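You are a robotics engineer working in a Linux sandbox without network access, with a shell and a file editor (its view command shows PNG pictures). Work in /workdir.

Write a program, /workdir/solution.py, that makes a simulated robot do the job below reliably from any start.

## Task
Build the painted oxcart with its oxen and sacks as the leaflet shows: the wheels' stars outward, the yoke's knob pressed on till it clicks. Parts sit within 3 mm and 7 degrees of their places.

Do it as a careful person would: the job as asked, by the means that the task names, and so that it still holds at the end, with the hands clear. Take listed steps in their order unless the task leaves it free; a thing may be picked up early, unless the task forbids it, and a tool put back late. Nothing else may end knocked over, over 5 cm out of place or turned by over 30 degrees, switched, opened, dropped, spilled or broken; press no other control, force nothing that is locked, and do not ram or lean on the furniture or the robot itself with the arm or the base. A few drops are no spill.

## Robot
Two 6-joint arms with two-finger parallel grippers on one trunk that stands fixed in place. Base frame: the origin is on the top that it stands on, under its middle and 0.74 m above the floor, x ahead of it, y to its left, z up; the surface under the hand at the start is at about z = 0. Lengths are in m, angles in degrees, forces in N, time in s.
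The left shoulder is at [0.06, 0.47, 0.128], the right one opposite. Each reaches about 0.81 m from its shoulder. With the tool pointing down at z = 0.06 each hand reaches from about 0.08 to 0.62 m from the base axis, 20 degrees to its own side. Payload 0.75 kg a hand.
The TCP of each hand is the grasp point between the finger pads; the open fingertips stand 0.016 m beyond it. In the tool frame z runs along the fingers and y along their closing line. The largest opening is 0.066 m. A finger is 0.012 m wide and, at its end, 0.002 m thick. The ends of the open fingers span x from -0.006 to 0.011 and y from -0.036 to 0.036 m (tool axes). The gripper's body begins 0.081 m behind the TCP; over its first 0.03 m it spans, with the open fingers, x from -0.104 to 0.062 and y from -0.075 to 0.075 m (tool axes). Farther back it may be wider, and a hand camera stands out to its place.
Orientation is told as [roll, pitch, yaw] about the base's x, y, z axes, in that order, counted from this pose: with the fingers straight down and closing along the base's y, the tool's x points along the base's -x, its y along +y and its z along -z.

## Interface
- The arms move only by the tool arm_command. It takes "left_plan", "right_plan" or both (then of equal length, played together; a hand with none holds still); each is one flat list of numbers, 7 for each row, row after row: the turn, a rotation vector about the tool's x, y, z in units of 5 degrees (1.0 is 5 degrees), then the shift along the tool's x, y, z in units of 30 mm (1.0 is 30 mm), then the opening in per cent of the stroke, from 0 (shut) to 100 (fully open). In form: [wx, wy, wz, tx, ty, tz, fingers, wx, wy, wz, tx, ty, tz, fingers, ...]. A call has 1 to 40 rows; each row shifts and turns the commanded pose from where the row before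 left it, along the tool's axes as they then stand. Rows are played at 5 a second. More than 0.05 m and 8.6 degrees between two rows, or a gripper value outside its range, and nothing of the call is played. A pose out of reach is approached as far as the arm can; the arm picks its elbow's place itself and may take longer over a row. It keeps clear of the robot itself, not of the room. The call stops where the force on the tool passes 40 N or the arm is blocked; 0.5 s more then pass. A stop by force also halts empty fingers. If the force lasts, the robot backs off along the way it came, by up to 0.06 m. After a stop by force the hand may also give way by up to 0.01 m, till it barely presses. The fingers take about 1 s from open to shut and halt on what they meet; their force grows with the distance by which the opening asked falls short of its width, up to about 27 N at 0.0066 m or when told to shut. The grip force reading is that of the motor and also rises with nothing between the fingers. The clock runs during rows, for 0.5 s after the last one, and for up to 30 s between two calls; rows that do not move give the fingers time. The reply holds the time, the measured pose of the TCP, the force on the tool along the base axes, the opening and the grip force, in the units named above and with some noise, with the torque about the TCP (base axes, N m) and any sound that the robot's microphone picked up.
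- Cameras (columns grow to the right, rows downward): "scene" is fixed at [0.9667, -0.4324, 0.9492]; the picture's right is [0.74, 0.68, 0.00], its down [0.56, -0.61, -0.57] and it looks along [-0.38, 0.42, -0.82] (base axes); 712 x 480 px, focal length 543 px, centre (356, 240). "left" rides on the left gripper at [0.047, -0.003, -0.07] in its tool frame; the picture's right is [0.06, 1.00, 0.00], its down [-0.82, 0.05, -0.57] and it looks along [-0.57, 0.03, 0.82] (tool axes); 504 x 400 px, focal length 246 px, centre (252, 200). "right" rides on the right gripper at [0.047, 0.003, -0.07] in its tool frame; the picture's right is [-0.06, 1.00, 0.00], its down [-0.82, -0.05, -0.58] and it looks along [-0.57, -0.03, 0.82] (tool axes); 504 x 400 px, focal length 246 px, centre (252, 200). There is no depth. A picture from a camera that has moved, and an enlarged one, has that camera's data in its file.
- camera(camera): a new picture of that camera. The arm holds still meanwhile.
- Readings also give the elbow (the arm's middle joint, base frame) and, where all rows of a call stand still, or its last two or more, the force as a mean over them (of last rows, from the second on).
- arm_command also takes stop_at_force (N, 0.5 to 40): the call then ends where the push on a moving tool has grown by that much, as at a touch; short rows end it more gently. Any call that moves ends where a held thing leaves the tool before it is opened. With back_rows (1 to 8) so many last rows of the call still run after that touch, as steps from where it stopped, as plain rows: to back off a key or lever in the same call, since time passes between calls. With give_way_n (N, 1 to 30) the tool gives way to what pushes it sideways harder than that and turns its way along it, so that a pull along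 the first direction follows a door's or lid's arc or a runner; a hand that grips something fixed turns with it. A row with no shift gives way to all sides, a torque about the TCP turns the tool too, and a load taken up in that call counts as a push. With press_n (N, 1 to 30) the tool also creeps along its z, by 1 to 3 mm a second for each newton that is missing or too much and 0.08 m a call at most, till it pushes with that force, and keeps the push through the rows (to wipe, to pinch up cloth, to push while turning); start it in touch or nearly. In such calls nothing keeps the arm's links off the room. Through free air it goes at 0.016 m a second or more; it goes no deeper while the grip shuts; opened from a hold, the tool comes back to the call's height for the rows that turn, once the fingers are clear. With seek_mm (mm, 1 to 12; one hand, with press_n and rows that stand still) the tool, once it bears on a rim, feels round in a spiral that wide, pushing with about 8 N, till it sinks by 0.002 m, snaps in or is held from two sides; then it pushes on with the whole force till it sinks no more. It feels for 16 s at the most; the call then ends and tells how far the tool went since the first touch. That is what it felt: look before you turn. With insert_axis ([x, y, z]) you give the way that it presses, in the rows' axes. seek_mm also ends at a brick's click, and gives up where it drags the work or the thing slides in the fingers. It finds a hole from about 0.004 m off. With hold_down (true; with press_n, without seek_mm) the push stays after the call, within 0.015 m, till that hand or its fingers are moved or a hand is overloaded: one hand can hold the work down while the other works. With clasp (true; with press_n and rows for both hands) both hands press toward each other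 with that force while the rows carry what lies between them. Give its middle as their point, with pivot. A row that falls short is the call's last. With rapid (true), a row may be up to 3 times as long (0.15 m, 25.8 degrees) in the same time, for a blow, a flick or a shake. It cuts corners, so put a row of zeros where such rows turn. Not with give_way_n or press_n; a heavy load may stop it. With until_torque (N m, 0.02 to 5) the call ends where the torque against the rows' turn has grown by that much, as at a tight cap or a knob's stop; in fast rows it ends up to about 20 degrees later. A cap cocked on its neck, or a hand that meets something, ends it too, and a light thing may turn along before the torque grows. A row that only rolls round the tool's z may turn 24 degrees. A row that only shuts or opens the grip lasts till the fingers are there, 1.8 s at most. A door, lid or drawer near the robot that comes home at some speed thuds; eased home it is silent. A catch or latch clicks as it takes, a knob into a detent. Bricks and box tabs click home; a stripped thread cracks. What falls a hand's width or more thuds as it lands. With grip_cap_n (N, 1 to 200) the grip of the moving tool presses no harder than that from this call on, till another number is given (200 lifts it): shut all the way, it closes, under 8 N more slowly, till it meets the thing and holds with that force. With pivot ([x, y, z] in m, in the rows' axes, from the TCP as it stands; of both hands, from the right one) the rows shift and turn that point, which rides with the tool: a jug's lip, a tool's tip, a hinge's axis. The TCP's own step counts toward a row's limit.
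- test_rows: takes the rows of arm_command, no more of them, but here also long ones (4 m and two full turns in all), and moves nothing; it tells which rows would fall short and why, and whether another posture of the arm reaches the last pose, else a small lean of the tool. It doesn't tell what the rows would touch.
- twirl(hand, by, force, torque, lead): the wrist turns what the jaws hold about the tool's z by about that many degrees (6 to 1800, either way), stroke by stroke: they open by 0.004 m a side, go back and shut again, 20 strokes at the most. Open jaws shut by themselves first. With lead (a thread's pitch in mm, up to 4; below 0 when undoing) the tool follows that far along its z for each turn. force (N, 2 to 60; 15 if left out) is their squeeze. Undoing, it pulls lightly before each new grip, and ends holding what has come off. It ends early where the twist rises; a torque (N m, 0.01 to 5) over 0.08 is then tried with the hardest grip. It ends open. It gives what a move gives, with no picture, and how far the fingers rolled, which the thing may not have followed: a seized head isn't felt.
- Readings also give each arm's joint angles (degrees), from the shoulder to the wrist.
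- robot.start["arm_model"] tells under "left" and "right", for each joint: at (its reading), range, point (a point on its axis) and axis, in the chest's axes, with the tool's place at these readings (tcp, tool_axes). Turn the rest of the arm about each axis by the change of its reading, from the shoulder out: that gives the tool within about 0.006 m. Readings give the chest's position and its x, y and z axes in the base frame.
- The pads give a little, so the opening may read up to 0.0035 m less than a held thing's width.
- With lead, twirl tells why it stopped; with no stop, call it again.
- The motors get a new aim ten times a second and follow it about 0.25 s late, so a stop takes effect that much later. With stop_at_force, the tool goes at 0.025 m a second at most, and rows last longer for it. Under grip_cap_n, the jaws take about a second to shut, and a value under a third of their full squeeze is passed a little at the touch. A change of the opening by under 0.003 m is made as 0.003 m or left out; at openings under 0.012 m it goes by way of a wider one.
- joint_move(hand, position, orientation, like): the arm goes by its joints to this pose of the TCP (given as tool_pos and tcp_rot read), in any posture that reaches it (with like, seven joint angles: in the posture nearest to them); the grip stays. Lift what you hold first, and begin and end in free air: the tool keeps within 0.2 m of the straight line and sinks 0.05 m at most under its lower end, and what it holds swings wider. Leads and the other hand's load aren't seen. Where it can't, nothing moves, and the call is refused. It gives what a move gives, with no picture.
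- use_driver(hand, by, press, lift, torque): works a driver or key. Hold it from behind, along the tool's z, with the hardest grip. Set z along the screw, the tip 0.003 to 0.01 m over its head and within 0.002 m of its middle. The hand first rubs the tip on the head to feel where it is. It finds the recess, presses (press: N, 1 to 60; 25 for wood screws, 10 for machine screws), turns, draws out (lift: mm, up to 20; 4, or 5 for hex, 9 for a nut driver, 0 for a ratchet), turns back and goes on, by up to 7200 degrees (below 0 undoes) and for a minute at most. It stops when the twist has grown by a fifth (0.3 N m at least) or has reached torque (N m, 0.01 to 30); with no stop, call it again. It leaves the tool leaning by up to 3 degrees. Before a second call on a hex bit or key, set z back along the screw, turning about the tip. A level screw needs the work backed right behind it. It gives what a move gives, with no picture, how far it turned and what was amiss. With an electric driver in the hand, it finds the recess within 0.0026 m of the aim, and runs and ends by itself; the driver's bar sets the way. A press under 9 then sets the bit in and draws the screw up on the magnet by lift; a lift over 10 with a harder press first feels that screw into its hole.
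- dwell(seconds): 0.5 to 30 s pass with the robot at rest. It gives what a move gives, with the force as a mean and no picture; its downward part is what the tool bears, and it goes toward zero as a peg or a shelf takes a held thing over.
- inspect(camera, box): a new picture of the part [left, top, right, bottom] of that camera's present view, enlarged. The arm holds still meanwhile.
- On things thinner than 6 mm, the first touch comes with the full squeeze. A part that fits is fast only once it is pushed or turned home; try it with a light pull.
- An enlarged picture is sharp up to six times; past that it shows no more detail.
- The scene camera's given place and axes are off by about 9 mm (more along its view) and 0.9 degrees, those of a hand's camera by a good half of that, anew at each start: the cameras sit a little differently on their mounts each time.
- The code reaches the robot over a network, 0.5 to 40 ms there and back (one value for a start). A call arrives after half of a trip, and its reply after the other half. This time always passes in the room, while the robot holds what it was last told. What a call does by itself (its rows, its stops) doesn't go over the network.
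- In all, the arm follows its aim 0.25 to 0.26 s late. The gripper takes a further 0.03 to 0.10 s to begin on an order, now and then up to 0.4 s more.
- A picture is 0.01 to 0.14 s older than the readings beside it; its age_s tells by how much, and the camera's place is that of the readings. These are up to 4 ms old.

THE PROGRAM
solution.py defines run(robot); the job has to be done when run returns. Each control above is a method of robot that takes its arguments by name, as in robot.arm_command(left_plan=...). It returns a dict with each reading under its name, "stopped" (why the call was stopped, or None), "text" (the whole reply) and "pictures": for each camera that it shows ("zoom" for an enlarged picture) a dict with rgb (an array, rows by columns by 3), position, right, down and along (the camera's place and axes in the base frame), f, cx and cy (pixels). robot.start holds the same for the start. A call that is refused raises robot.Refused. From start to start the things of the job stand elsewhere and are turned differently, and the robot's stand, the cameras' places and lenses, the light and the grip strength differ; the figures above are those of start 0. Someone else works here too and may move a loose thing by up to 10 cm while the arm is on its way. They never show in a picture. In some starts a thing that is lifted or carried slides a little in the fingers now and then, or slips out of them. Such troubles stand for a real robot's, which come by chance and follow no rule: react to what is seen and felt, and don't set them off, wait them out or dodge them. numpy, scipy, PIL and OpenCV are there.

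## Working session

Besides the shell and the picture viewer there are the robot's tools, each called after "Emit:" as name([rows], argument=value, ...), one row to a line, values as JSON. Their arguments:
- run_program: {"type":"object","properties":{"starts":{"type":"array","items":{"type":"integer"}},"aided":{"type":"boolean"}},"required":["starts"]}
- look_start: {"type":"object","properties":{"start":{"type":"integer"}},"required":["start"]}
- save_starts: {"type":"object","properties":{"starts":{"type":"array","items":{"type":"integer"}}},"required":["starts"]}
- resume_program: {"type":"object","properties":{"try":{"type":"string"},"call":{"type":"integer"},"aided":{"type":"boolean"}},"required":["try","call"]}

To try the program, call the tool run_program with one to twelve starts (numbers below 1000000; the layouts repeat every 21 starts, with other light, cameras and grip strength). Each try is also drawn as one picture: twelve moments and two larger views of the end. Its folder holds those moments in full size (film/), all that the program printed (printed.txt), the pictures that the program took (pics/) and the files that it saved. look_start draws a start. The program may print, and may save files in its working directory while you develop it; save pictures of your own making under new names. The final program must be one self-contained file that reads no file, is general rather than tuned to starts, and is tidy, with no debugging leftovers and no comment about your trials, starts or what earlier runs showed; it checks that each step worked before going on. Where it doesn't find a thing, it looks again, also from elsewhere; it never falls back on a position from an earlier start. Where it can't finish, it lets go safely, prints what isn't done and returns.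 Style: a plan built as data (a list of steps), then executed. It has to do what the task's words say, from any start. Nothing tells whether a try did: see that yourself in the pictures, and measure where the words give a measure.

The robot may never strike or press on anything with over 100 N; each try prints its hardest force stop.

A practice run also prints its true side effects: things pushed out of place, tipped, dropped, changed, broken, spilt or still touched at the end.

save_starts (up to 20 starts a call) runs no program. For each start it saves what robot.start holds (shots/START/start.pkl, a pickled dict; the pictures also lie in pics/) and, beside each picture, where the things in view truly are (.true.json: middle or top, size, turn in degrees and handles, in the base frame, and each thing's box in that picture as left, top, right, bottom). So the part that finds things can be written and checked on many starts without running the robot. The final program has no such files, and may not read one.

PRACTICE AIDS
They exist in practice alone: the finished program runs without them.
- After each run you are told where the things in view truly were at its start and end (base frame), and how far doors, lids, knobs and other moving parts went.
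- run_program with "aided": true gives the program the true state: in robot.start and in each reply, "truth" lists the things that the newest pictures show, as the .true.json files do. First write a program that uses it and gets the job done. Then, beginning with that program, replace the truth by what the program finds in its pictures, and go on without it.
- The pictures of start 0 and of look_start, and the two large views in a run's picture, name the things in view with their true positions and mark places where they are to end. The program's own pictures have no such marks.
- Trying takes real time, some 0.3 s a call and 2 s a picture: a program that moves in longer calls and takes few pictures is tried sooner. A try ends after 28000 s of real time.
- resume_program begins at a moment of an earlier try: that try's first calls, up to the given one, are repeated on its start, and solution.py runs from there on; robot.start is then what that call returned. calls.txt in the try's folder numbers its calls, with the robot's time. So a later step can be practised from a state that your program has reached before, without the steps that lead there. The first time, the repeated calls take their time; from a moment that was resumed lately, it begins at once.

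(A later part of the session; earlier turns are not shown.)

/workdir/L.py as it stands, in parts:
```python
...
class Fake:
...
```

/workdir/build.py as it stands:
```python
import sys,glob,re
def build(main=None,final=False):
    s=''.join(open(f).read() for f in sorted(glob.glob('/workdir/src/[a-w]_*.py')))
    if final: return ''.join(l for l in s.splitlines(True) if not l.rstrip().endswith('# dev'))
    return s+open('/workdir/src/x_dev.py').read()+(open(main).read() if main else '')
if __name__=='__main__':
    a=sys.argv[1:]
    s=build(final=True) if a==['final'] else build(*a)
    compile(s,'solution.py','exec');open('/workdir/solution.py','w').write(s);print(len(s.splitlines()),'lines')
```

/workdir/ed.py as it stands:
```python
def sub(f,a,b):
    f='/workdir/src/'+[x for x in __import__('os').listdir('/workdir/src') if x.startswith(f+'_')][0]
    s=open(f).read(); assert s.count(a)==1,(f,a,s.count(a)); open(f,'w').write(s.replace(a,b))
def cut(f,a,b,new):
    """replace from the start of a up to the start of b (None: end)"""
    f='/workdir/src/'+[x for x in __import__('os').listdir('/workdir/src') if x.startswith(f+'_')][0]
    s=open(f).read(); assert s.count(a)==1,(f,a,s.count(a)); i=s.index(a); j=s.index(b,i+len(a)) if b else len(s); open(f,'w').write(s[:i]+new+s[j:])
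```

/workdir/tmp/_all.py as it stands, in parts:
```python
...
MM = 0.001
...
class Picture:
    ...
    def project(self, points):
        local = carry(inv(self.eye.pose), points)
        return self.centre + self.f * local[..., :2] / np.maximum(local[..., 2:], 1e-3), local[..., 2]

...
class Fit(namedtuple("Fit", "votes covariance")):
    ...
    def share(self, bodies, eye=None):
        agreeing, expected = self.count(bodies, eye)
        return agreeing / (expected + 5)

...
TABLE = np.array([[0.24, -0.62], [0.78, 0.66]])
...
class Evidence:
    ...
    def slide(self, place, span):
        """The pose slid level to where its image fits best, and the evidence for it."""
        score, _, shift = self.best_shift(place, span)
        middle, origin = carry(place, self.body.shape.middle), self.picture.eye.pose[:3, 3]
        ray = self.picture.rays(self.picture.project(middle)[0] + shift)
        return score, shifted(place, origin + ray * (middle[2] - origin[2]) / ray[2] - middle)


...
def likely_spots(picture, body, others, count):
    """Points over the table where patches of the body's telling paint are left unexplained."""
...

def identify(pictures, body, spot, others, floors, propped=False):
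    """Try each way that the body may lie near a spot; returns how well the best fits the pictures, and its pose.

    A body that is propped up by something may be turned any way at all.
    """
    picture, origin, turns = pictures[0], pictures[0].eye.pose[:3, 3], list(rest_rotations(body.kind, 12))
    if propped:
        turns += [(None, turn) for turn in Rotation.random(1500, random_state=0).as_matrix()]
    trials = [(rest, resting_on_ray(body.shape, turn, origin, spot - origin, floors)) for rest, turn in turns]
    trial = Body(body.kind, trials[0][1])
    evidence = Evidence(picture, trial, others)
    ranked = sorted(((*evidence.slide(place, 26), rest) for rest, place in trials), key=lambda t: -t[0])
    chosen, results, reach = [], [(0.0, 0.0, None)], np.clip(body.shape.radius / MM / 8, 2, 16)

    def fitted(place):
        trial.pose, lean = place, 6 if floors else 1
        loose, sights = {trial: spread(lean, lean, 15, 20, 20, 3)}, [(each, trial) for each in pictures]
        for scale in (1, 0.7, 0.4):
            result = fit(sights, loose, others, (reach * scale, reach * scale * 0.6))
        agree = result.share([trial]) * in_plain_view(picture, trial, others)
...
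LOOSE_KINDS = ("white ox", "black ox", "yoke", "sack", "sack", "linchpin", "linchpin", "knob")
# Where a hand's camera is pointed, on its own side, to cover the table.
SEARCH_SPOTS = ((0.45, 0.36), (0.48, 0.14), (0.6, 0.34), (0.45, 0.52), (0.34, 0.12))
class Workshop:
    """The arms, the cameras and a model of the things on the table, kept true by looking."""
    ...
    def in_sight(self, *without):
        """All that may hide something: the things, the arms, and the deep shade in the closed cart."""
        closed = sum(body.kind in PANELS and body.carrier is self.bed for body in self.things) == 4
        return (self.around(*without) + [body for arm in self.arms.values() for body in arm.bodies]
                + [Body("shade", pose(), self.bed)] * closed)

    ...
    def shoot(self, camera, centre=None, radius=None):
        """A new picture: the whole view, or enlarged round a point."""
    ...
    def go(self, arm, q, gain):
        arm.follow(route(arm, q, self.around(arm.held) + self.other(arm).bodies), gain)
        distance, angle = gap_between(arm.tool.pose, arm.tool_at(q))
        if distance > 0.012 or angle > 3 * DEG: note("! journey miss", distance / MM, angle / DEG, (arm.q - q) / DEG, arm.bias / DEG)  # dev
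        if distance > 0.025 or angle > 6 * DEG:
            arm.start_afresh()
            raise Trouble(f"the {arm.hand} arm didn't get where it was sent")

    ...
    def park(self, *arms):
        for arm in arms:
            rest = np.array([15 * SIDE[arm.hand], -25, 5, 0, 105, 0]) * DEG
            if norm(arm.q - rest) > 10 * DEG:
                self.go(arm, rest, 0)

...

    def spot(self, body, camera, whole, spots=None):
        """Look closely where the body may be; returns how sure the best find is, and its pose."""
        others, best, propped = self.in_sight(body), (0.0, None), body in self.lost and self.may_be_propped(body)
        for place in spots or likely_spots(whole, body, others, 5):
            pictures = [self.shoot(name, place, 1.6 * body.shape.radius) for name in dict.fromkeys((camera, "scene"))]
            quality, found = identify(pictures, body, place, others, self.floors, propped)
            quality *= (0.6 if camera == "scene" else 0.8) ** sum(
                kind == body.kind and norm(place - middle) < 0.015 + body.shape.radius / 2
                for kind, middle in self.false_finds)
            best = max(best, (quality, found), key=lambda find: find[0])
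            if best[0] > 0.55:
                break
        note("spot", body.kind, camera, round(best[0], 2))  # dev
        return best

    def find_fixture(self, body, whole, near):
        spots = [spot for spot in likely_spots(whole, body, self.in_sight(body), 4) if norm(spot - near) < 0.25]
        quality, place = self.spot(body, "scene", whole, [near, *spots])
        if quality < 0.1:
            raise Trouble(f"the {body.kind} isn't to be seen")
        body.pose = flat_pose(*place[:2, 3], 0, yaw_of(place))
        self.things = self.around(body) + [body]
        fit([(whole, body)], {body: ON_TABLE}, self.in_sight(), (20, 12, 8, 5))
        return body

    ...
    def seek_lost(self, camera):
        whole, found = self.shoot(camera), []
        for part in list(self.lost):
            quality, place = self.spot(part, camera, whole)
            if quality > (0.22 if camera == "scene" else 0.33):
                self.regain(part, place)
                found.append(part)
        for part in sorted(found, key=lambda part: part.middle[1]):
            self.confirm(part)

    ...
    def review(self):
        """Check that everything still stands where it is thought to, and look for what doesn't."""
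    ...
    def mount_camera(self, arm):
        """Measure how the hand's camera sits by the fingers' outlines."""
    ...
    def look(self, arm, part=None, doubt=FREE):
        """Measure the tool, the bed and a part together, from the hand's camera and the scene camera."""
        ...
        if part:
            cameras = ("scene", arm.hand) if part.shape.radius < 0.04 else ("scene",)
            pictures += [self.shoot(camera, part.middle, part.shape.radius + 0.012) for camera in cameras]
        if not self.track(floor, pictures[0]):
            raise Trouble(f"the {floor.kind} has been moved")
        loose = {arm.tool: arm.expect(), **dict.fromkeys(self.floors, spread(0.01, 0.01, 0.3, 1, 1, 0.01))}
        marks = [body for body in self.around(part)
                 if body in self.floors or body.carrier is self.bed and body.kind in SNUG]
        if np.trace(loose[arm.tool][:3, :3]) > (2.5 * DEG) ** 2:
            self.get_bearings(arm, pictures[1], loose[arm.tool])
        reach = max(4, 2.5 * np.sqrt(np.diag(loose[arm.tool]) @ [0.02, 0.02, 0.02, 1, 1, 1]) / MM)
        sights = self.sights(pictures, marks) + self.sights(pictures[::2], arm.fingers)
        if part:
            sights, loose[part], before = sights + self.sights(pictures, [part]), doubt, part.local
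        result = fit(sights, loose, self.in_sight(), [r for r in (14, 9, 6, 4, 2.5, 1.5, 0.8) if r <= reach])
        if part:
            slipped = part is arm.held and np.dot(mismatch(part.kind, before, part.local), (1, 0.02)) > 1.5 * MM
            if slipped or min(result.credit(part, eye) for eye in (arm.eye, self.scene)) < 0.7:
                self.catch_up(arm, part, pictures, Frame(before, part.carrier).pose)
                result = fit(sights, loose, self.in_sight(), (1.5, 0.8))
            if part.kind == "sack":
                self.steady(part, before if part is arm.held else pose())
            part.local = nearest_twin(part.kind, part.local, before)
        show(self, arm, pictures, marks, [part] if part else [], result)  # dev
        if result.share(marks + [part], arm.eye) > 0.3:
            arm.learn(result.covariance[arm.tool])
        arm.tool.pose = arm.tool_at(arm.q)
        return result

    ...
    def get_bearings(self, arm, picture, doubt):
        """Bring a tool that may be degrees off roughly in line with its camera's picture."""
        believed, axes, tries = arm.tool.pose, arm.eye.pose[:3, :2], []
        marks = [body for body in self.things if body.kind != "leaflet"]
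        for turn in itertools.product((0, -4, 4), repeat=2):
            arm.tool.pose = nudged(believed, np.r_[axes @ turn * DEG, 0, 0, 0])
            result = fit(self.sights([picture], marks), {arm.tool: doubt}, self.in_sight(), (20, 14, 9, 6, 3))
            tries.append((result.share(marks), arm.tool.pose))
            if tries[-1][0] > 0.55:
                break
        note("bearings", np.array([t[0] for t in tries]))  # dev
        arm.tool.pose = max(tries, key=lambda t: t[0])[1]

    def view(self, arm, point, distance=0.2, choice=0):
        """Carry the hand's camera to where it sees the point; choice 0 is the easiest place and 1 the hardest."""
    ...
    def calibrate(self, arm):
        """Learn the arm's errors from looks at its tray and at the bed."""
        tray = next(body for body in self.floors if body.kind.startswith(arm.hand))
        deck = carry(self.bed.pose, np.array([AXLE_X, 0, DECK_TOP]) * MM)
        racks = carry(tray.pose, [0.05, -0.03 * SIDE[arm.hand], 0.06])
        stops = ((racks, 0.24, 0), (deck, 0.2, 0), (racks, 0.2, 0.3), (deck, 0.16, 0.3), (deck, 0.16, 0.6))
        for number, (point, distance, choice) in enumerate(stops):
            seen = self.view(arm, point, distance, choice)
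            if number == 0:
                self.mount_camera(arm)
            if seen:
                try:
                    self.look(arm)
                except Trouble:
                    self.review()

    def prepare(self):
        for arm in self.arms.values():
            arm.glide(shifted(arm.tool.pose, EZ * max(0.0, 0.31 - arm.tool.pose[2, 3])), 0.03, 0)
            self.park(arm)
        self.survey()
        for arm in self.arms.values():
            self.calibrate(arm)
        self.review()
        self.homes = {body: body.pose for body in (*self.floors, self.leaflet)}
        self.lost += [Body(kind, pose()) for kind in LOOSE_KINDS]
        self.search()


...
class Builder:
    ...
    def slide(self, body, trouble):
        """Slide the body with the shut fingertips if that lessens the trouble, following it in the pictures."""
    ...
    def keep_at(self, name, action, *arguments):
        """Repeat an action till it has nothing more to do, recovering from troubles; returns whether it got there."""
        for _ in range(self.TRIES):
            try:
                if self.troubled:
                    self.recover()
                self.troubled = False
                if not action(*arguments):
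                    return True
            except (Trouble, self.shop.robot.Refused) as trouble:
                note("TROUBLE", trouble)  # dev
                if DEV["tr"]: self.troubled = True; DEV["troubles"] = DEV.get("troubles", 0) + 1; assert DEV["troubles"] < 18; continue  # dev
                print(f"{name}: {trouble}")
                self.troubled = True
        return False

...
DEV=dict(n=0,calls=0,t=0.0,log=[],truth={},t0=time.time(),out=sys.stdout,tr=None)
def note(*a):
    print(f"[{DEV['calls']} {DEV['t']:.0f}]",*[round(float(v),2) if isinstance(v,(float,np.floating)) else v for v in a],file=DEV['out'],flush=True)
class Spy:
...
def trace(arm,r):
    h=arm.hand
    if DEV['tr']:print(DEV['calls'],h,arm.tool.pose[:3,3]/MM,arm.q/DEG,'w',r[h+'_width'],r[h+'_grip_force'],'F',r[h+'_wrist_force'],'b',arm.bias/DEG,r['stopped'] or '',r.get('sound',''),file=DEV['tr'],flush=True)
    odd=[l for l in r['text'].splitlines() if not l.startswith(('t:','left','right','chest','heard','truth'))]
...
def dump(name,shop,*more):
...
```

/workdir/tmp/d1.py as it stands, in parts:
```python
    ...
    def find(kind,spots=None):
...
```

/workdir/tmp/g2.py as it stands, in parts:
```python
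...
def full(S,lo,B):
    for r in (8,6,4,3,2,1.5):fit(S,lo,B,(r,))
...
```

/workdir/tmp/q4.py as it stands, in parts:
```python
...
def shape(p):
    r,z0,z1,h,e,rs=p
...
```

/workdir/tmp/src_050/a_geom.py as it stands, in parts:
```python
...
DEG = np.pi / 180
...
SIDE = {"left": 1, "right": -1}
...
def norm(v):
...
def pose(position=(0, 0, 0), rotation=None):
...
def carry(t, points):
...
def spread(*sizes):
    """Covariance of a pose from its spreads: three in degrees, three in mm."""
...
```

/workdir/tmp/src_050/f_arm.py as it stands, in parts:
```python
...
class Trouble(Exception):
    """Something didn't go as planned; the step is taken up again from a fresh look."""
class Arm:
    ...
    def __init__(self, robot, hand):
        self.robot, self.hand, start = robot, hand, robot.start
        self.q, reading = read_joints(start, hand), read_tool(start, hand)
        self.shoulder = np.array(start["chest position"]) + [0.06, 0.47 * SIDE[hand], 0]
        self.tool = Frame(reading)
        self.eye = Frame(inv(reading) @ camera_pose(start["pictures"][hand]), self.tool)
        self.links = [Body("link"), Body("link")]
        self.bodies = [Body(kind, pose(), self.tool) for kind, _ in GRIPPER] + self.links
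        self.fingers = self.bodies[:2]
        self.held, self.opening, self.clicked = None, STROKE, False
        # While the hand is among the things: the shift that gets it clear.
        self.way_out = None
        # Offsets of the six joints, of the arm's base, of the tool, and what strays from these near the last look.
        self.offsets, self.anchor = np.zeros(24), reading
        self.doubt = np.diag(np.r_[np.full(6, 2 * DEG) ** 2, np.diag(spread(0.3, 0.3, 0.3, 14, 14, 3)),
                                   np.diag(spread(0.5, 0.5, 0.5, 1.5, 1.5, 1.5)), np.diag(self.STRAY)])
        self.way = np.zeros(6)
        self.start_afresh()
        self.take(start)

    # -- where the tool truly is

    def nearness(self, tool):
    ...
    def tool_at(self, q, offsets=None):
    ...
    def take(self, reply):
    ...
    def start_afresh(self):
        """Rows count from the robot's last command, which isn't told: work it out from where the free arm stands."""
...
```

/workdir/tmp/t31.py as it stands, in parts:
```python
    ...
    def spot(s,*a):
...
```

View /workdir/tmp/m1.png

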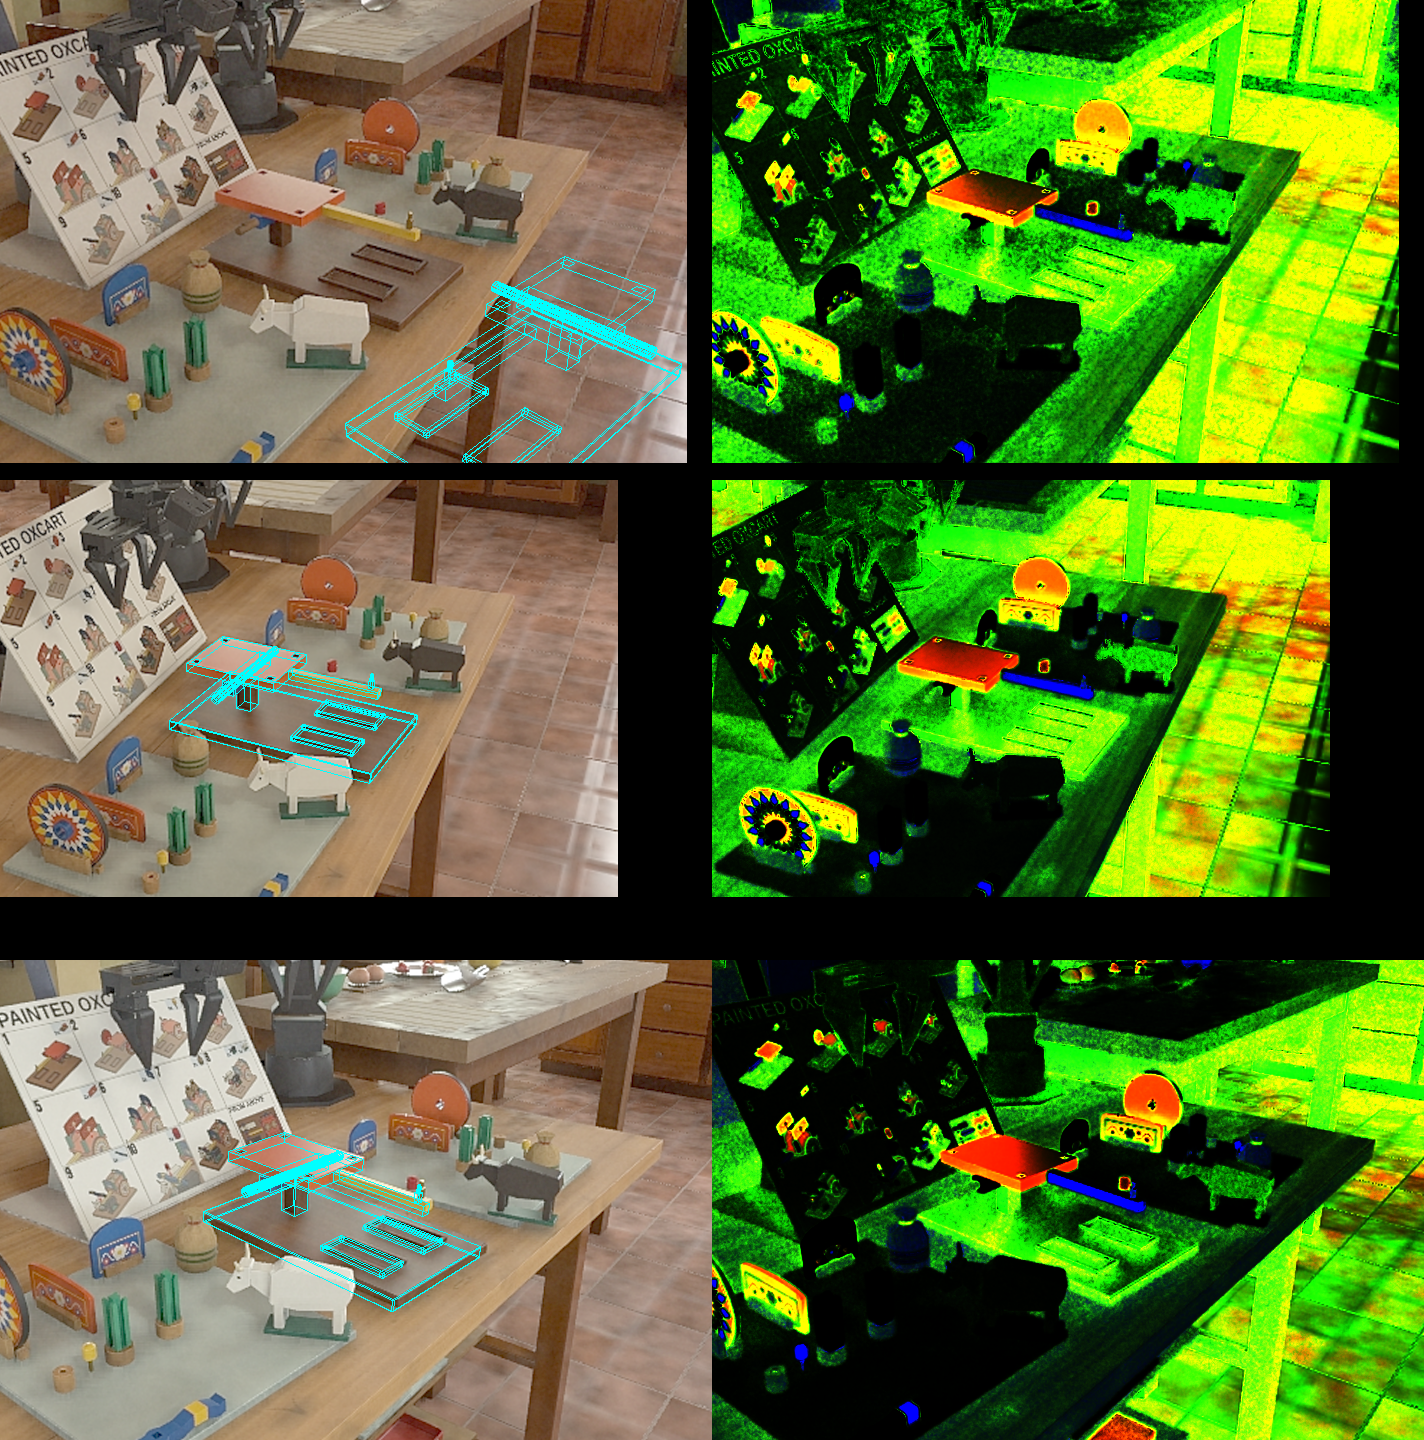

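```bash
cd /workdir && cat ed.py | head -20; cat > tmp/ed17.py <<'E'
from ed import *
# finding fixtures
sub('e','''def identify(pictures, body, spot, others, floors, propped=False):''','''def identify(pictures, body, spot, others, floors, propped, span=26):''')
sub('e','''evidence.slide(place, 26), rest)''','''evidence.slide(place, span), rest)''')
sub('e','''    A body that is propped up by something may be turned any way at all.
''','''    A body that is propped up by something may be turned any way at all. A span of 24 is the body's radius.
''')
sub('h','''    def spot(self, body, camera, whole, spots=None):''','''    def spot(self, body, camera, spots, span=26):''')
sub('h','''        for place in spots or likely_spots(whole, body, others, 5):''','''        for place in spots:''')
sub('h','''identify(pictures, body, place, others, self.floors, propped)''','''identify(pictures, body, place, others, self.floors, propped, span)''')
sub('h','''self.spot(part, camera, whole)''','''self.spot(part, camera, likely_spots(whole, part, self.in_sight(part), 5))''')
cut('h','''    def find_fixture(''','''        if quality < 0.1:''','''    def glance(self, body, near):
        """Where the hands' cameras see the body from high above, as roughly as the arms' readings tell it."""
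        finds = []
        for arm in self.arms.values():
            self.go(arm, PARKED * [-3 * SIDE[arm.hand], 1, 1, 1, 1, 1], 0)
            finds.append(identify([self.shoot(arm.hand)], body, near, self.in_sight(body), [], False)[1])
            self.park(arm)
        return [carry(place, body.shape.middle) for place in finds if place is not None]

    def find_fixture(self, body, whole, near):
        """Find the bed, a tray or the leaflet: at a sweep, else spot by spot, else with the help of the hands."""
        spots = [spot for spot in likely_spots(whole, body, self.in_sight(body), 4) if norm(spot - near) < 0.25]
        finds = [self.spot(body, "scene", [near, *spots])]
        if finds[0][0] < 0.4:
            grid = [near + (*offset, 0) for offset in itertools.product((0, -0.07, 0.07), repeat=2)]
            finds.append(self.spot(body, "scene", grid, 7))
        if all(quality < 0.2 for quality, _ in finds):
            finds.append(self.spot(body, "scene", self.glance(body, near), 10))
        quality, place = max(finds, key=lambda find: find[0])
''')
sub('h','''            rest = np.array([15 * SIDE[arm.hand], -25, 5, 0, 105, 0]) * DEG
''','''            rest = PARKED * [SIDE[arm.hand], 1, 1, 1, 1, 1]
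''')
sub('h','''# Where a hand's camera is pointed''','''PARKED = np.array([15, -25, 5, 0, 105, 0]) * DEG
# Where a hand's camera is pointed''')
# bearings and calibration
sub('h','''        for turn in itertools.product((0, -4, 4), repeat=2):''','''        for turn in sorted(itertools.product(range(-15, 16, 5), repeat=2), key=norm):''')
sub('h','''            if tries[-1][0] > 0.55:
                break
        note("bearings"''','''            if tries[-1][0] > 0.6:
                break
        note("bearings"''')
sub('h','''        if np.trace(loose[arm.tool][:3, :3]) > (2.5 * DEG) ** 2:
''','''        unsure = np.trace(loose[arm.tool][:3, :3]) > (2.5 * DEG) ** 2
        if unsure:
''')
sub('h','''arm.eye) > 0.3:
            arm.learn''','''arm.eye) > (0.45 if unsure else 0.3):
            arm.learn''')
cut('h','''        for number, (point, distance, choice) in enumerate(stops):''','''    def prepare''','''        for harder in (0, 0.15, 0.3):
            arm.forget_errors()
            shares = []
            for number, (point, distance, choice) in enumerate(stops):
                seen = self.view(arm, point, distance, choice + harder)
                if number == 0:
                    self.mount_camera(arm)
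                if seen:
                    try:
                        shares.append(self.look(arm).share(self.floors, arm.eye))
                    except Trouble:
                        self.review()
            if shares and np.median(shares) > 0.4:
                return
        raise Trouble(f"the {arm.hand} hand's pictures don't agree with the scene camera's")

''')
sub('h','''        """Learn the arm's errors from looks at its tray and at the bed."""''','''        """Learn the arm's errors from looks at its tray and at the bed; begin anew if the looks don't agree."""''')
sub('h','''    def prepare(self):
''','''    def prepare(self):
        self.homes = {}
''')
cut('f','''        # Offsets of the six joints''','''        self.way = np.zeros(6)''','')
sub('f','''        self.start_afresh()
        self.take(start)

    # -- where the tool truly is
''','''        self.forget_errors()
        self.start_afresh()
        self.take(start)

    # -- where the tool truly is

    def forget_errors(self):
        # Offsets of the six joints, of the arm's base, of the tool, and what strays from these near the last look.
        self.offsets, self.anchor = np.zeros(24), self.tool.pose
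        self.doubt = np.diag(np.r_[np.full(6, 2 * DEG) ** 2, np.diag(spread(0.3, 0.3, 0.3, 14, 14, 3)),
                                   np.diag(spread(0.5, 0.5, 0.5, 1.5, 1.5, 1.5)), np.diag(self.STRAY)])
        self.tool.pose = self.tool_at(self.q)
''')
sub('k','''                if self.troubled:
''','''                if self.troubled and self.shop.homes:
''')
E
PYTHONPATH=. python3 tmp/ed17.py && sed -n 97,180p src/f_arm.py && grep -n "^def norm" -A3 src/a_geom.py && cat > tmp/t33.py <<'E'
from L import *
shop=Workshop(Fake(0))
for h,arm in shop.arms.items():
  for k in(1,-3):
    arm.tool.pose=arm.tool_at(PARKED*[k*SIDE[h],1,1,1,1,1]);print(h,k,arm.tool.pose[:3,3],arm.eye.pose[:3,2],shop.views[h].project(np.array([[.5,0,.05],[.5,.3*SIDE[h],0],[.2,0,.13]]))[0].ravel())
E
./py tmp/t33.py; ./py tmp/t31.py 165 1047 18
```

```text
def sub(f,a,b):
    f='/workdir/src/'+[x for x in __import__('os').listdir('/workdir/src') if x.startswith(f+'_')][0]
    s=open(f).read(); assert s.count(a)==1,(f,a,s.count(a)); open(f,'w').write(s.replace(a,b))
def cut(f,a,b,new):
    """replace from the start of a up to the start of b (None: end)"""
    f='/workdir/src/'+[x for x in __import__('os').listdir('/workdir/src') if x.startswith(f+'_')][0]
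    s=open(f).read(); assert s.count(a)==1,(f,a,s.count(a)); i=s.index(a); j=s.index(b,i+len(a)) if b else len(s); open(f,'w').write(s[:i]+new+s[j:])
        self.q = rough + np.linalg.solve(rate.T @ rate + np.eye(6) / (0.1 * DEG) ** 2, rate.T @ (miss / scale))
        self.width, self.tool.pose = reply[self.hand + "_width"], self.tool_at(self.q)
        self.force = np.array(reply[self.hand + "_wrist_force"])
        for s, finger in zip(BOTH, self.fingers):
            finger.local = pose(EY * s * self.width / 2)
        _, axes, points = arm_frames(self.shoulder + self.offsets[9:12], self.q + self.offsets[:6])
        for link, a, b in zip(self.links, points[1:3], points[[2, 4]]):
            link.pose = pose(a, tool_rotation(axes[1], np.cross(b - a, axes[1])))

    # -- moving

    def lag(self, q, way):
        """How far weight and friction leave each joint from its command when it has moved this way."""
        load = gravity_torques(q)
        friction = [0.2, 0.45, 0.45, 0.2, 0.35, 0.33] + np.abs(load) * [0, 0.11, 0, 1.2, 0.3, 0]
        return (load * [0, 0.17, 0.05, 1.2, 0.7, 0] - way * friction) * DEG + self.bias + way * self.play

    def start_afresh(self):
        """Rows count from the robot's last command, which isn't told: work it out from where the free arm stands."""
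        self.bias, self.play = np.zeros((2, 6))
        self.command = arm_frames(self.shoulder, self.q - self.lag(self.q, self.way))[0]

    def send(self, commands):
        rows = []
        for command in commands:
            for place in line(self.command, command, 0.045, 8 * DEG):
                move, self.command = inv(self.command) @ place, place
                rows.append([*rotvec(move[:3, :3]) / (5 * DEG), *move[:3, 3] / 0.03, 100 * self.opening / STROKE])
        for first in range(0, len(rows), 40):
            reply = self.robot.arm_command(**{self.hand + "_plan": np.ravel(rows[first:first + 40]).round(6).tolist()})
            self.take(reply)
            self.clicked |= "click" in reply["text"] or "snap" in reply["text"]
            trace(self, reply)  # dev
            if reply["stopped"]:
                self.command, self.way = read_tool(reply, self.hand), 0 * self.way
                raise Trouble(f"the {self.hand} arm was stopped: {reply['stopped']}")

    def follow(self, path, gain=0.6):
        """Run through joint readings with commands that allow for the lag; gain is how much of the miss to learn."""
        way, slack, commands = self.way, self.q, []
        for q in path:
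            way = np.where(np.abs(q - slack) > self.DEAD_BAND, np.sign(q - slack), way)
            slack = np.clip(slack, q - self.DEAD_BAND, q + self.DEAD_BAND)
            if not commands and (way != self.way)[1:3].any():
                commands.append(self.q - self.lag(self.q, 0.75 * way + 0.25 * self.way))
            commands.append(q - self.lag(q, way))
        self.way = way
        self.send([arm_frames(self.shoulder, q)[0] for q in commands])
        miss = np.clip(self.q - path[-1], -DEG, DEG)
        gain = np.where((miss * way > 0.4 * DEG) & LIFTING_JOINTS, 0.6, gain)
        self.bias = np.clip(self.bias + 0.65 * gain * miss, -2.5 * DEG, 2.5 * DEG)
        self.play = np.clip(self.play + 0.35 * gain * miss * way, -0.6 * DEG, 0.6 * DEG)

    def path_through(self, tools):
        return self.joints(np.array([nudged(tool, -self.offsets[18:] * self.nearness(tool)) for tool in tools]))[0]

    def glide(self, target, step=0.008, gain=0.6):
        self.follow(self.path_through(line(self.tool.pose, target, step, 4 * DEG)), gain)

    def settle(self, target, within=1.0 * MM, tries=4):
        for _ in range(tries):
            if gap_between(self.tool.pose, target)[0] > within:
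                self.glide(target)

    def bear(self, force, point):
        """Add to the force with which this point of the tool bears; the shoulder first has to overcome its friction."""
        command, lever = joints_for(self.shoulder, self.command)[0], point - self.tool.pose[:3, 3]
        torques = np.r_[np.cross(lever, force), force] @ jacobian(self.shoulder, self.q)
        shares = [1, 1, 0.7, 1, 1, 1] if (command - self.q)[1] > 0.3 * DEG else [0, 1, 0, 0, 0, 0]
        self.send([arm_frames(self.shoulder, command + torques * shares / self.STIFFNESS)[0]])

    def relax(self):
        self.way = np.zeros(6)
        self.send([arm_frames(self.shoulder, self.q - self.lag(self.q, self.way))[0]])

    def grip(self, opening):
        self.opening = float(np.clip(opening, 0, STROKE))
        self.send([self.command])

    def holds_something(self):
        return self.opening == 0 and self.width > 2.2 * MM
29:def norm(v):
30-    return np.linalg.norm(v, axis=-1)
31-
32-
left 1 [0.28 0.53 0.33] [ 0.61  0.2  -0.77] [ -178.09    87.58    85.81   137.08 -1165.64  -736.06]
left -3 [0.22 0.31 0.33] [ 0.48 -0.43 -0.77] [231.58 259.26 344.35 175.09  83.74 210.73]
right 1 [ 0.28 -0.53  0.33] [ 0.61 -0.2  -0.76] [ 679.59   86.13  416.52  136.36 1654.52 -734.71]
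right -3 [ 0.22 -0.31  0.33] [ 0.48  0.43 -0.76] [271.42 258.82 158.55 175.1  418.68 209.83]
165 [ 0.92 -0.83  0.51] q [0.08 0.3  0.59 0.77 0.93] bed [-5. 19. -1.] [20. 20. 23. 22.] share [0.72 0.66 0.72 0.79] 6
1047 [ 0.94 -1.16  0.69] q [0.48 0.64 0.76 0.97] bed [ 3. -3. -1.] [5. 5. 4. 2.] share [0.78 0.59 0.8  0.85] 3
18 [ 1.04 -0.79  0.46] q [0.55 0.6  0.74 0.65] bed [13. -4. -0.] [10. 11. 17. 16.] share [0.67 0.66 0.66 0.84] 4
```

Emit:
save_starts(starts=[2000,2001,2002,2003,2004,2005,2006,2007,2008,2009,2010,2011,2012,2013,2014,2015,2016,2017,2018,2019])

```text
shots/2000: start.pkl, pics/000_scene.true.json, pics/000_right.true.json, pics/000_left.true.json
shots/2001: start.pkl, pics/000_scene.true.json, pics/000_right.true.json, pics/000_left.true.json
shots/2002: start.pkl, pics/000_scene.true.json, pics/000_right.true.json, pics/000_left.true.json
shots/2003: start.pkl, pics/000_scene.true.json, pics/000_right.true.json, pics/000_left.true.json
shots/2004: start.pkl, pics/000_scene.true.json, pics/000_right.true.json, pics/000_left.true.json
shots/2005: start.pkl, pics/000_scene.true.json, pics/000_right.true.json, pics/000_left.true.json
shots/2006: start.pkl, pics/000_scene.true.json, pics/000_right.true.json, pics/000_left.true.json
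shots/2007: start.pkl, pics/000_scene.true.json, pics/000_right.true.json, pics/000_left.true.json
shots/2008: start.pkl, pics/000_scene.true.json, pics/000_right.true.json, pics/000_left.true.json
shots/2009: start.pkl, pics/000_scene.true.json, pics/000_right.true.json, pics/000_left.true.json
shots/2010: start.pkl, pics/000_scene.true.json, pics/000_right.true.json, pics/000_left.true.json
shots/2011: start.pkl, pics/000_scene.true.json, pics/000_right.true.json, pics/000_left.true.json
shots/2012: start.pkl, pics/000_scene.true.json, pics/000_right.true.json, pics/000_left.true.json
shots/2013: start.pkl, pics/000_scene.true.json, pics/000_right.true.json, pics/000_left.true.json
shots/2014: start.pkl, pics/000_scene.true.json, pics/000_right.true.json, pics/000_left.true.json
shots/2015: start.pkl, pics/000_scene.true.json, pics/000_right.true.json, pics/000_left.true.json
shots/2016: start.pkl, pics/000_scene.true.json, pics/000_right.true.json, pics/000_left.true.json
shots/2017: start.pkl, pics/000_scene.true.json, pics/000_right.true.json, pics/000_left.true.json
shots/2018: start.pkl, pics/000_scene.true.json, pics/000_right.true.json, pics/000_left.true.json
shots/2019: start.pkl, pics/000_scene.true.json, pics/000_right.true.json, pics/000_left.true.json
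```

Emit:
save_starts(starts=[2020,2021,2022,2023,2024,2025,2026,2027,2028,2029,2030,2031,2032,2033,2034,2035,2036,2037,2038,2039])

```text
shots/2020: start.pkl, pics/000_scene.true.json, pics/000_right.true.json, pics/000_left.true.json
shots/2021: start.pkl, pics/000_scene.true.json, pics/000_right.true.json, pics/000_left.true.json
shots/2022: start.pkl, pics/000_scene.true.json, pics/000_right.true.json, pics/000_left.true.json
shots/2023: start.pkl, pics/000_scene.true.json, pics/000_right.true.json, pics/000_left.true.json
shots/2024: start.pkl, pics/000_scene.true.json, pics/000_right.true.json, pics/000_left.true.json
shots/2025: start.pkl, pics/000_scene.true.json, pics/000_right.true.json, pics/000_left.true.json
shots/2026: start.pkl, pics/000_scene.true.json, pics/000_right.true.json, pics/000_left.true.json
shots/2027: start.pkl, pics/000_scene.true.json, pics/000_right.true.json, pics/000_left.true.json
shots/2028: start.pkl, pics/000_scene.true.json, pics/000_right.true.json, pics/000_left.true.json
shots/2029: start.pkl, pics/000_scene.true.json, pics/000_right.true.json, pics/000_left.true.json
shots/2030: start.pkl, pics/000_scene.true.json, pics/000_right.true.json, pics/000_left.true.json
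shots/2031: start.pkl, pics/000_scene.true.json, pics/000_right.true.json, pics/000_left.true.json
shots/2032: start.pkl, pics/000_scene.true.json, pics/000_right.true.json, pics/000_left.true.json
shots/2033: start.pkl, pics/000_scene.true.json, pics/000_right.true.json, pics/000_left.true.json
shots/2034: start.pkl, pics/000_scene.true.json, pics/000_right.true.json, pics/000_left.true.json
shots/2035: start.pkl, pics/000_scene.true.json, pics/000_right.true.json, pics/000_left.true.json
shots/2036: start.pkl, pics/000_scene.true.json, pics/000_right.true.json, pics/000_left.true.json
shots/2037: start.pkl, pics/000_scene.true.json, pics/000_right.true.json, pics/000_left.true.json
shots/2038: start.pkl, pics/000_scene.true.json, pics/000_right.true.json, pics/000_left.true.json
shots/2039: start.pkl, pics/000_scene.true.json, pics/000_right.true.json, pics/000_left.true.json
```

```bash
cd /workdir && grep -H "bearings" runs/0[34]*/out.txt | awk -F'[][]' '{split($2,x," "); if (x[1]>70) print}' | cut -c1-120 | head; cat > tmp/e15.py <<'E'
def run(robot):
    import traceback
    robot=Spy(robot);Builder.TRIES=2;b=Builder(robot);shop=b.shop
    try:
        note('! prepared',b.keep_at("looking round", shop.prepare),[p.kind for p in shop.lost],time.time()-DEV['t0'])
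        shop.park(*shop.arms.values())
        whole=shop.shoot('scene');dump('end',shop,whole,DEV['truth'])
        for body,near in((shop.bed,np.r_[TABLE.mean(0),.05]),(shop.leaflet,shop.bed.middle+[-.33,0,.08])):
            note('! glance',body.kind,*[(p-body.middle)/MM for p in shop.glance(body,near)])
    except Exception: note('! crash',traceback.format_exc());print(traceback.format_exc()[-300:])
E
python3 build.py tmp/e15.py; (nice ./py tmp/t31.py $(seq 2000 2039) 164 1004 1025 1046 1067 1088 1109 1130 1151 > tmp/o1.txt 2>&1 &)
```

```text
2631 lines
```

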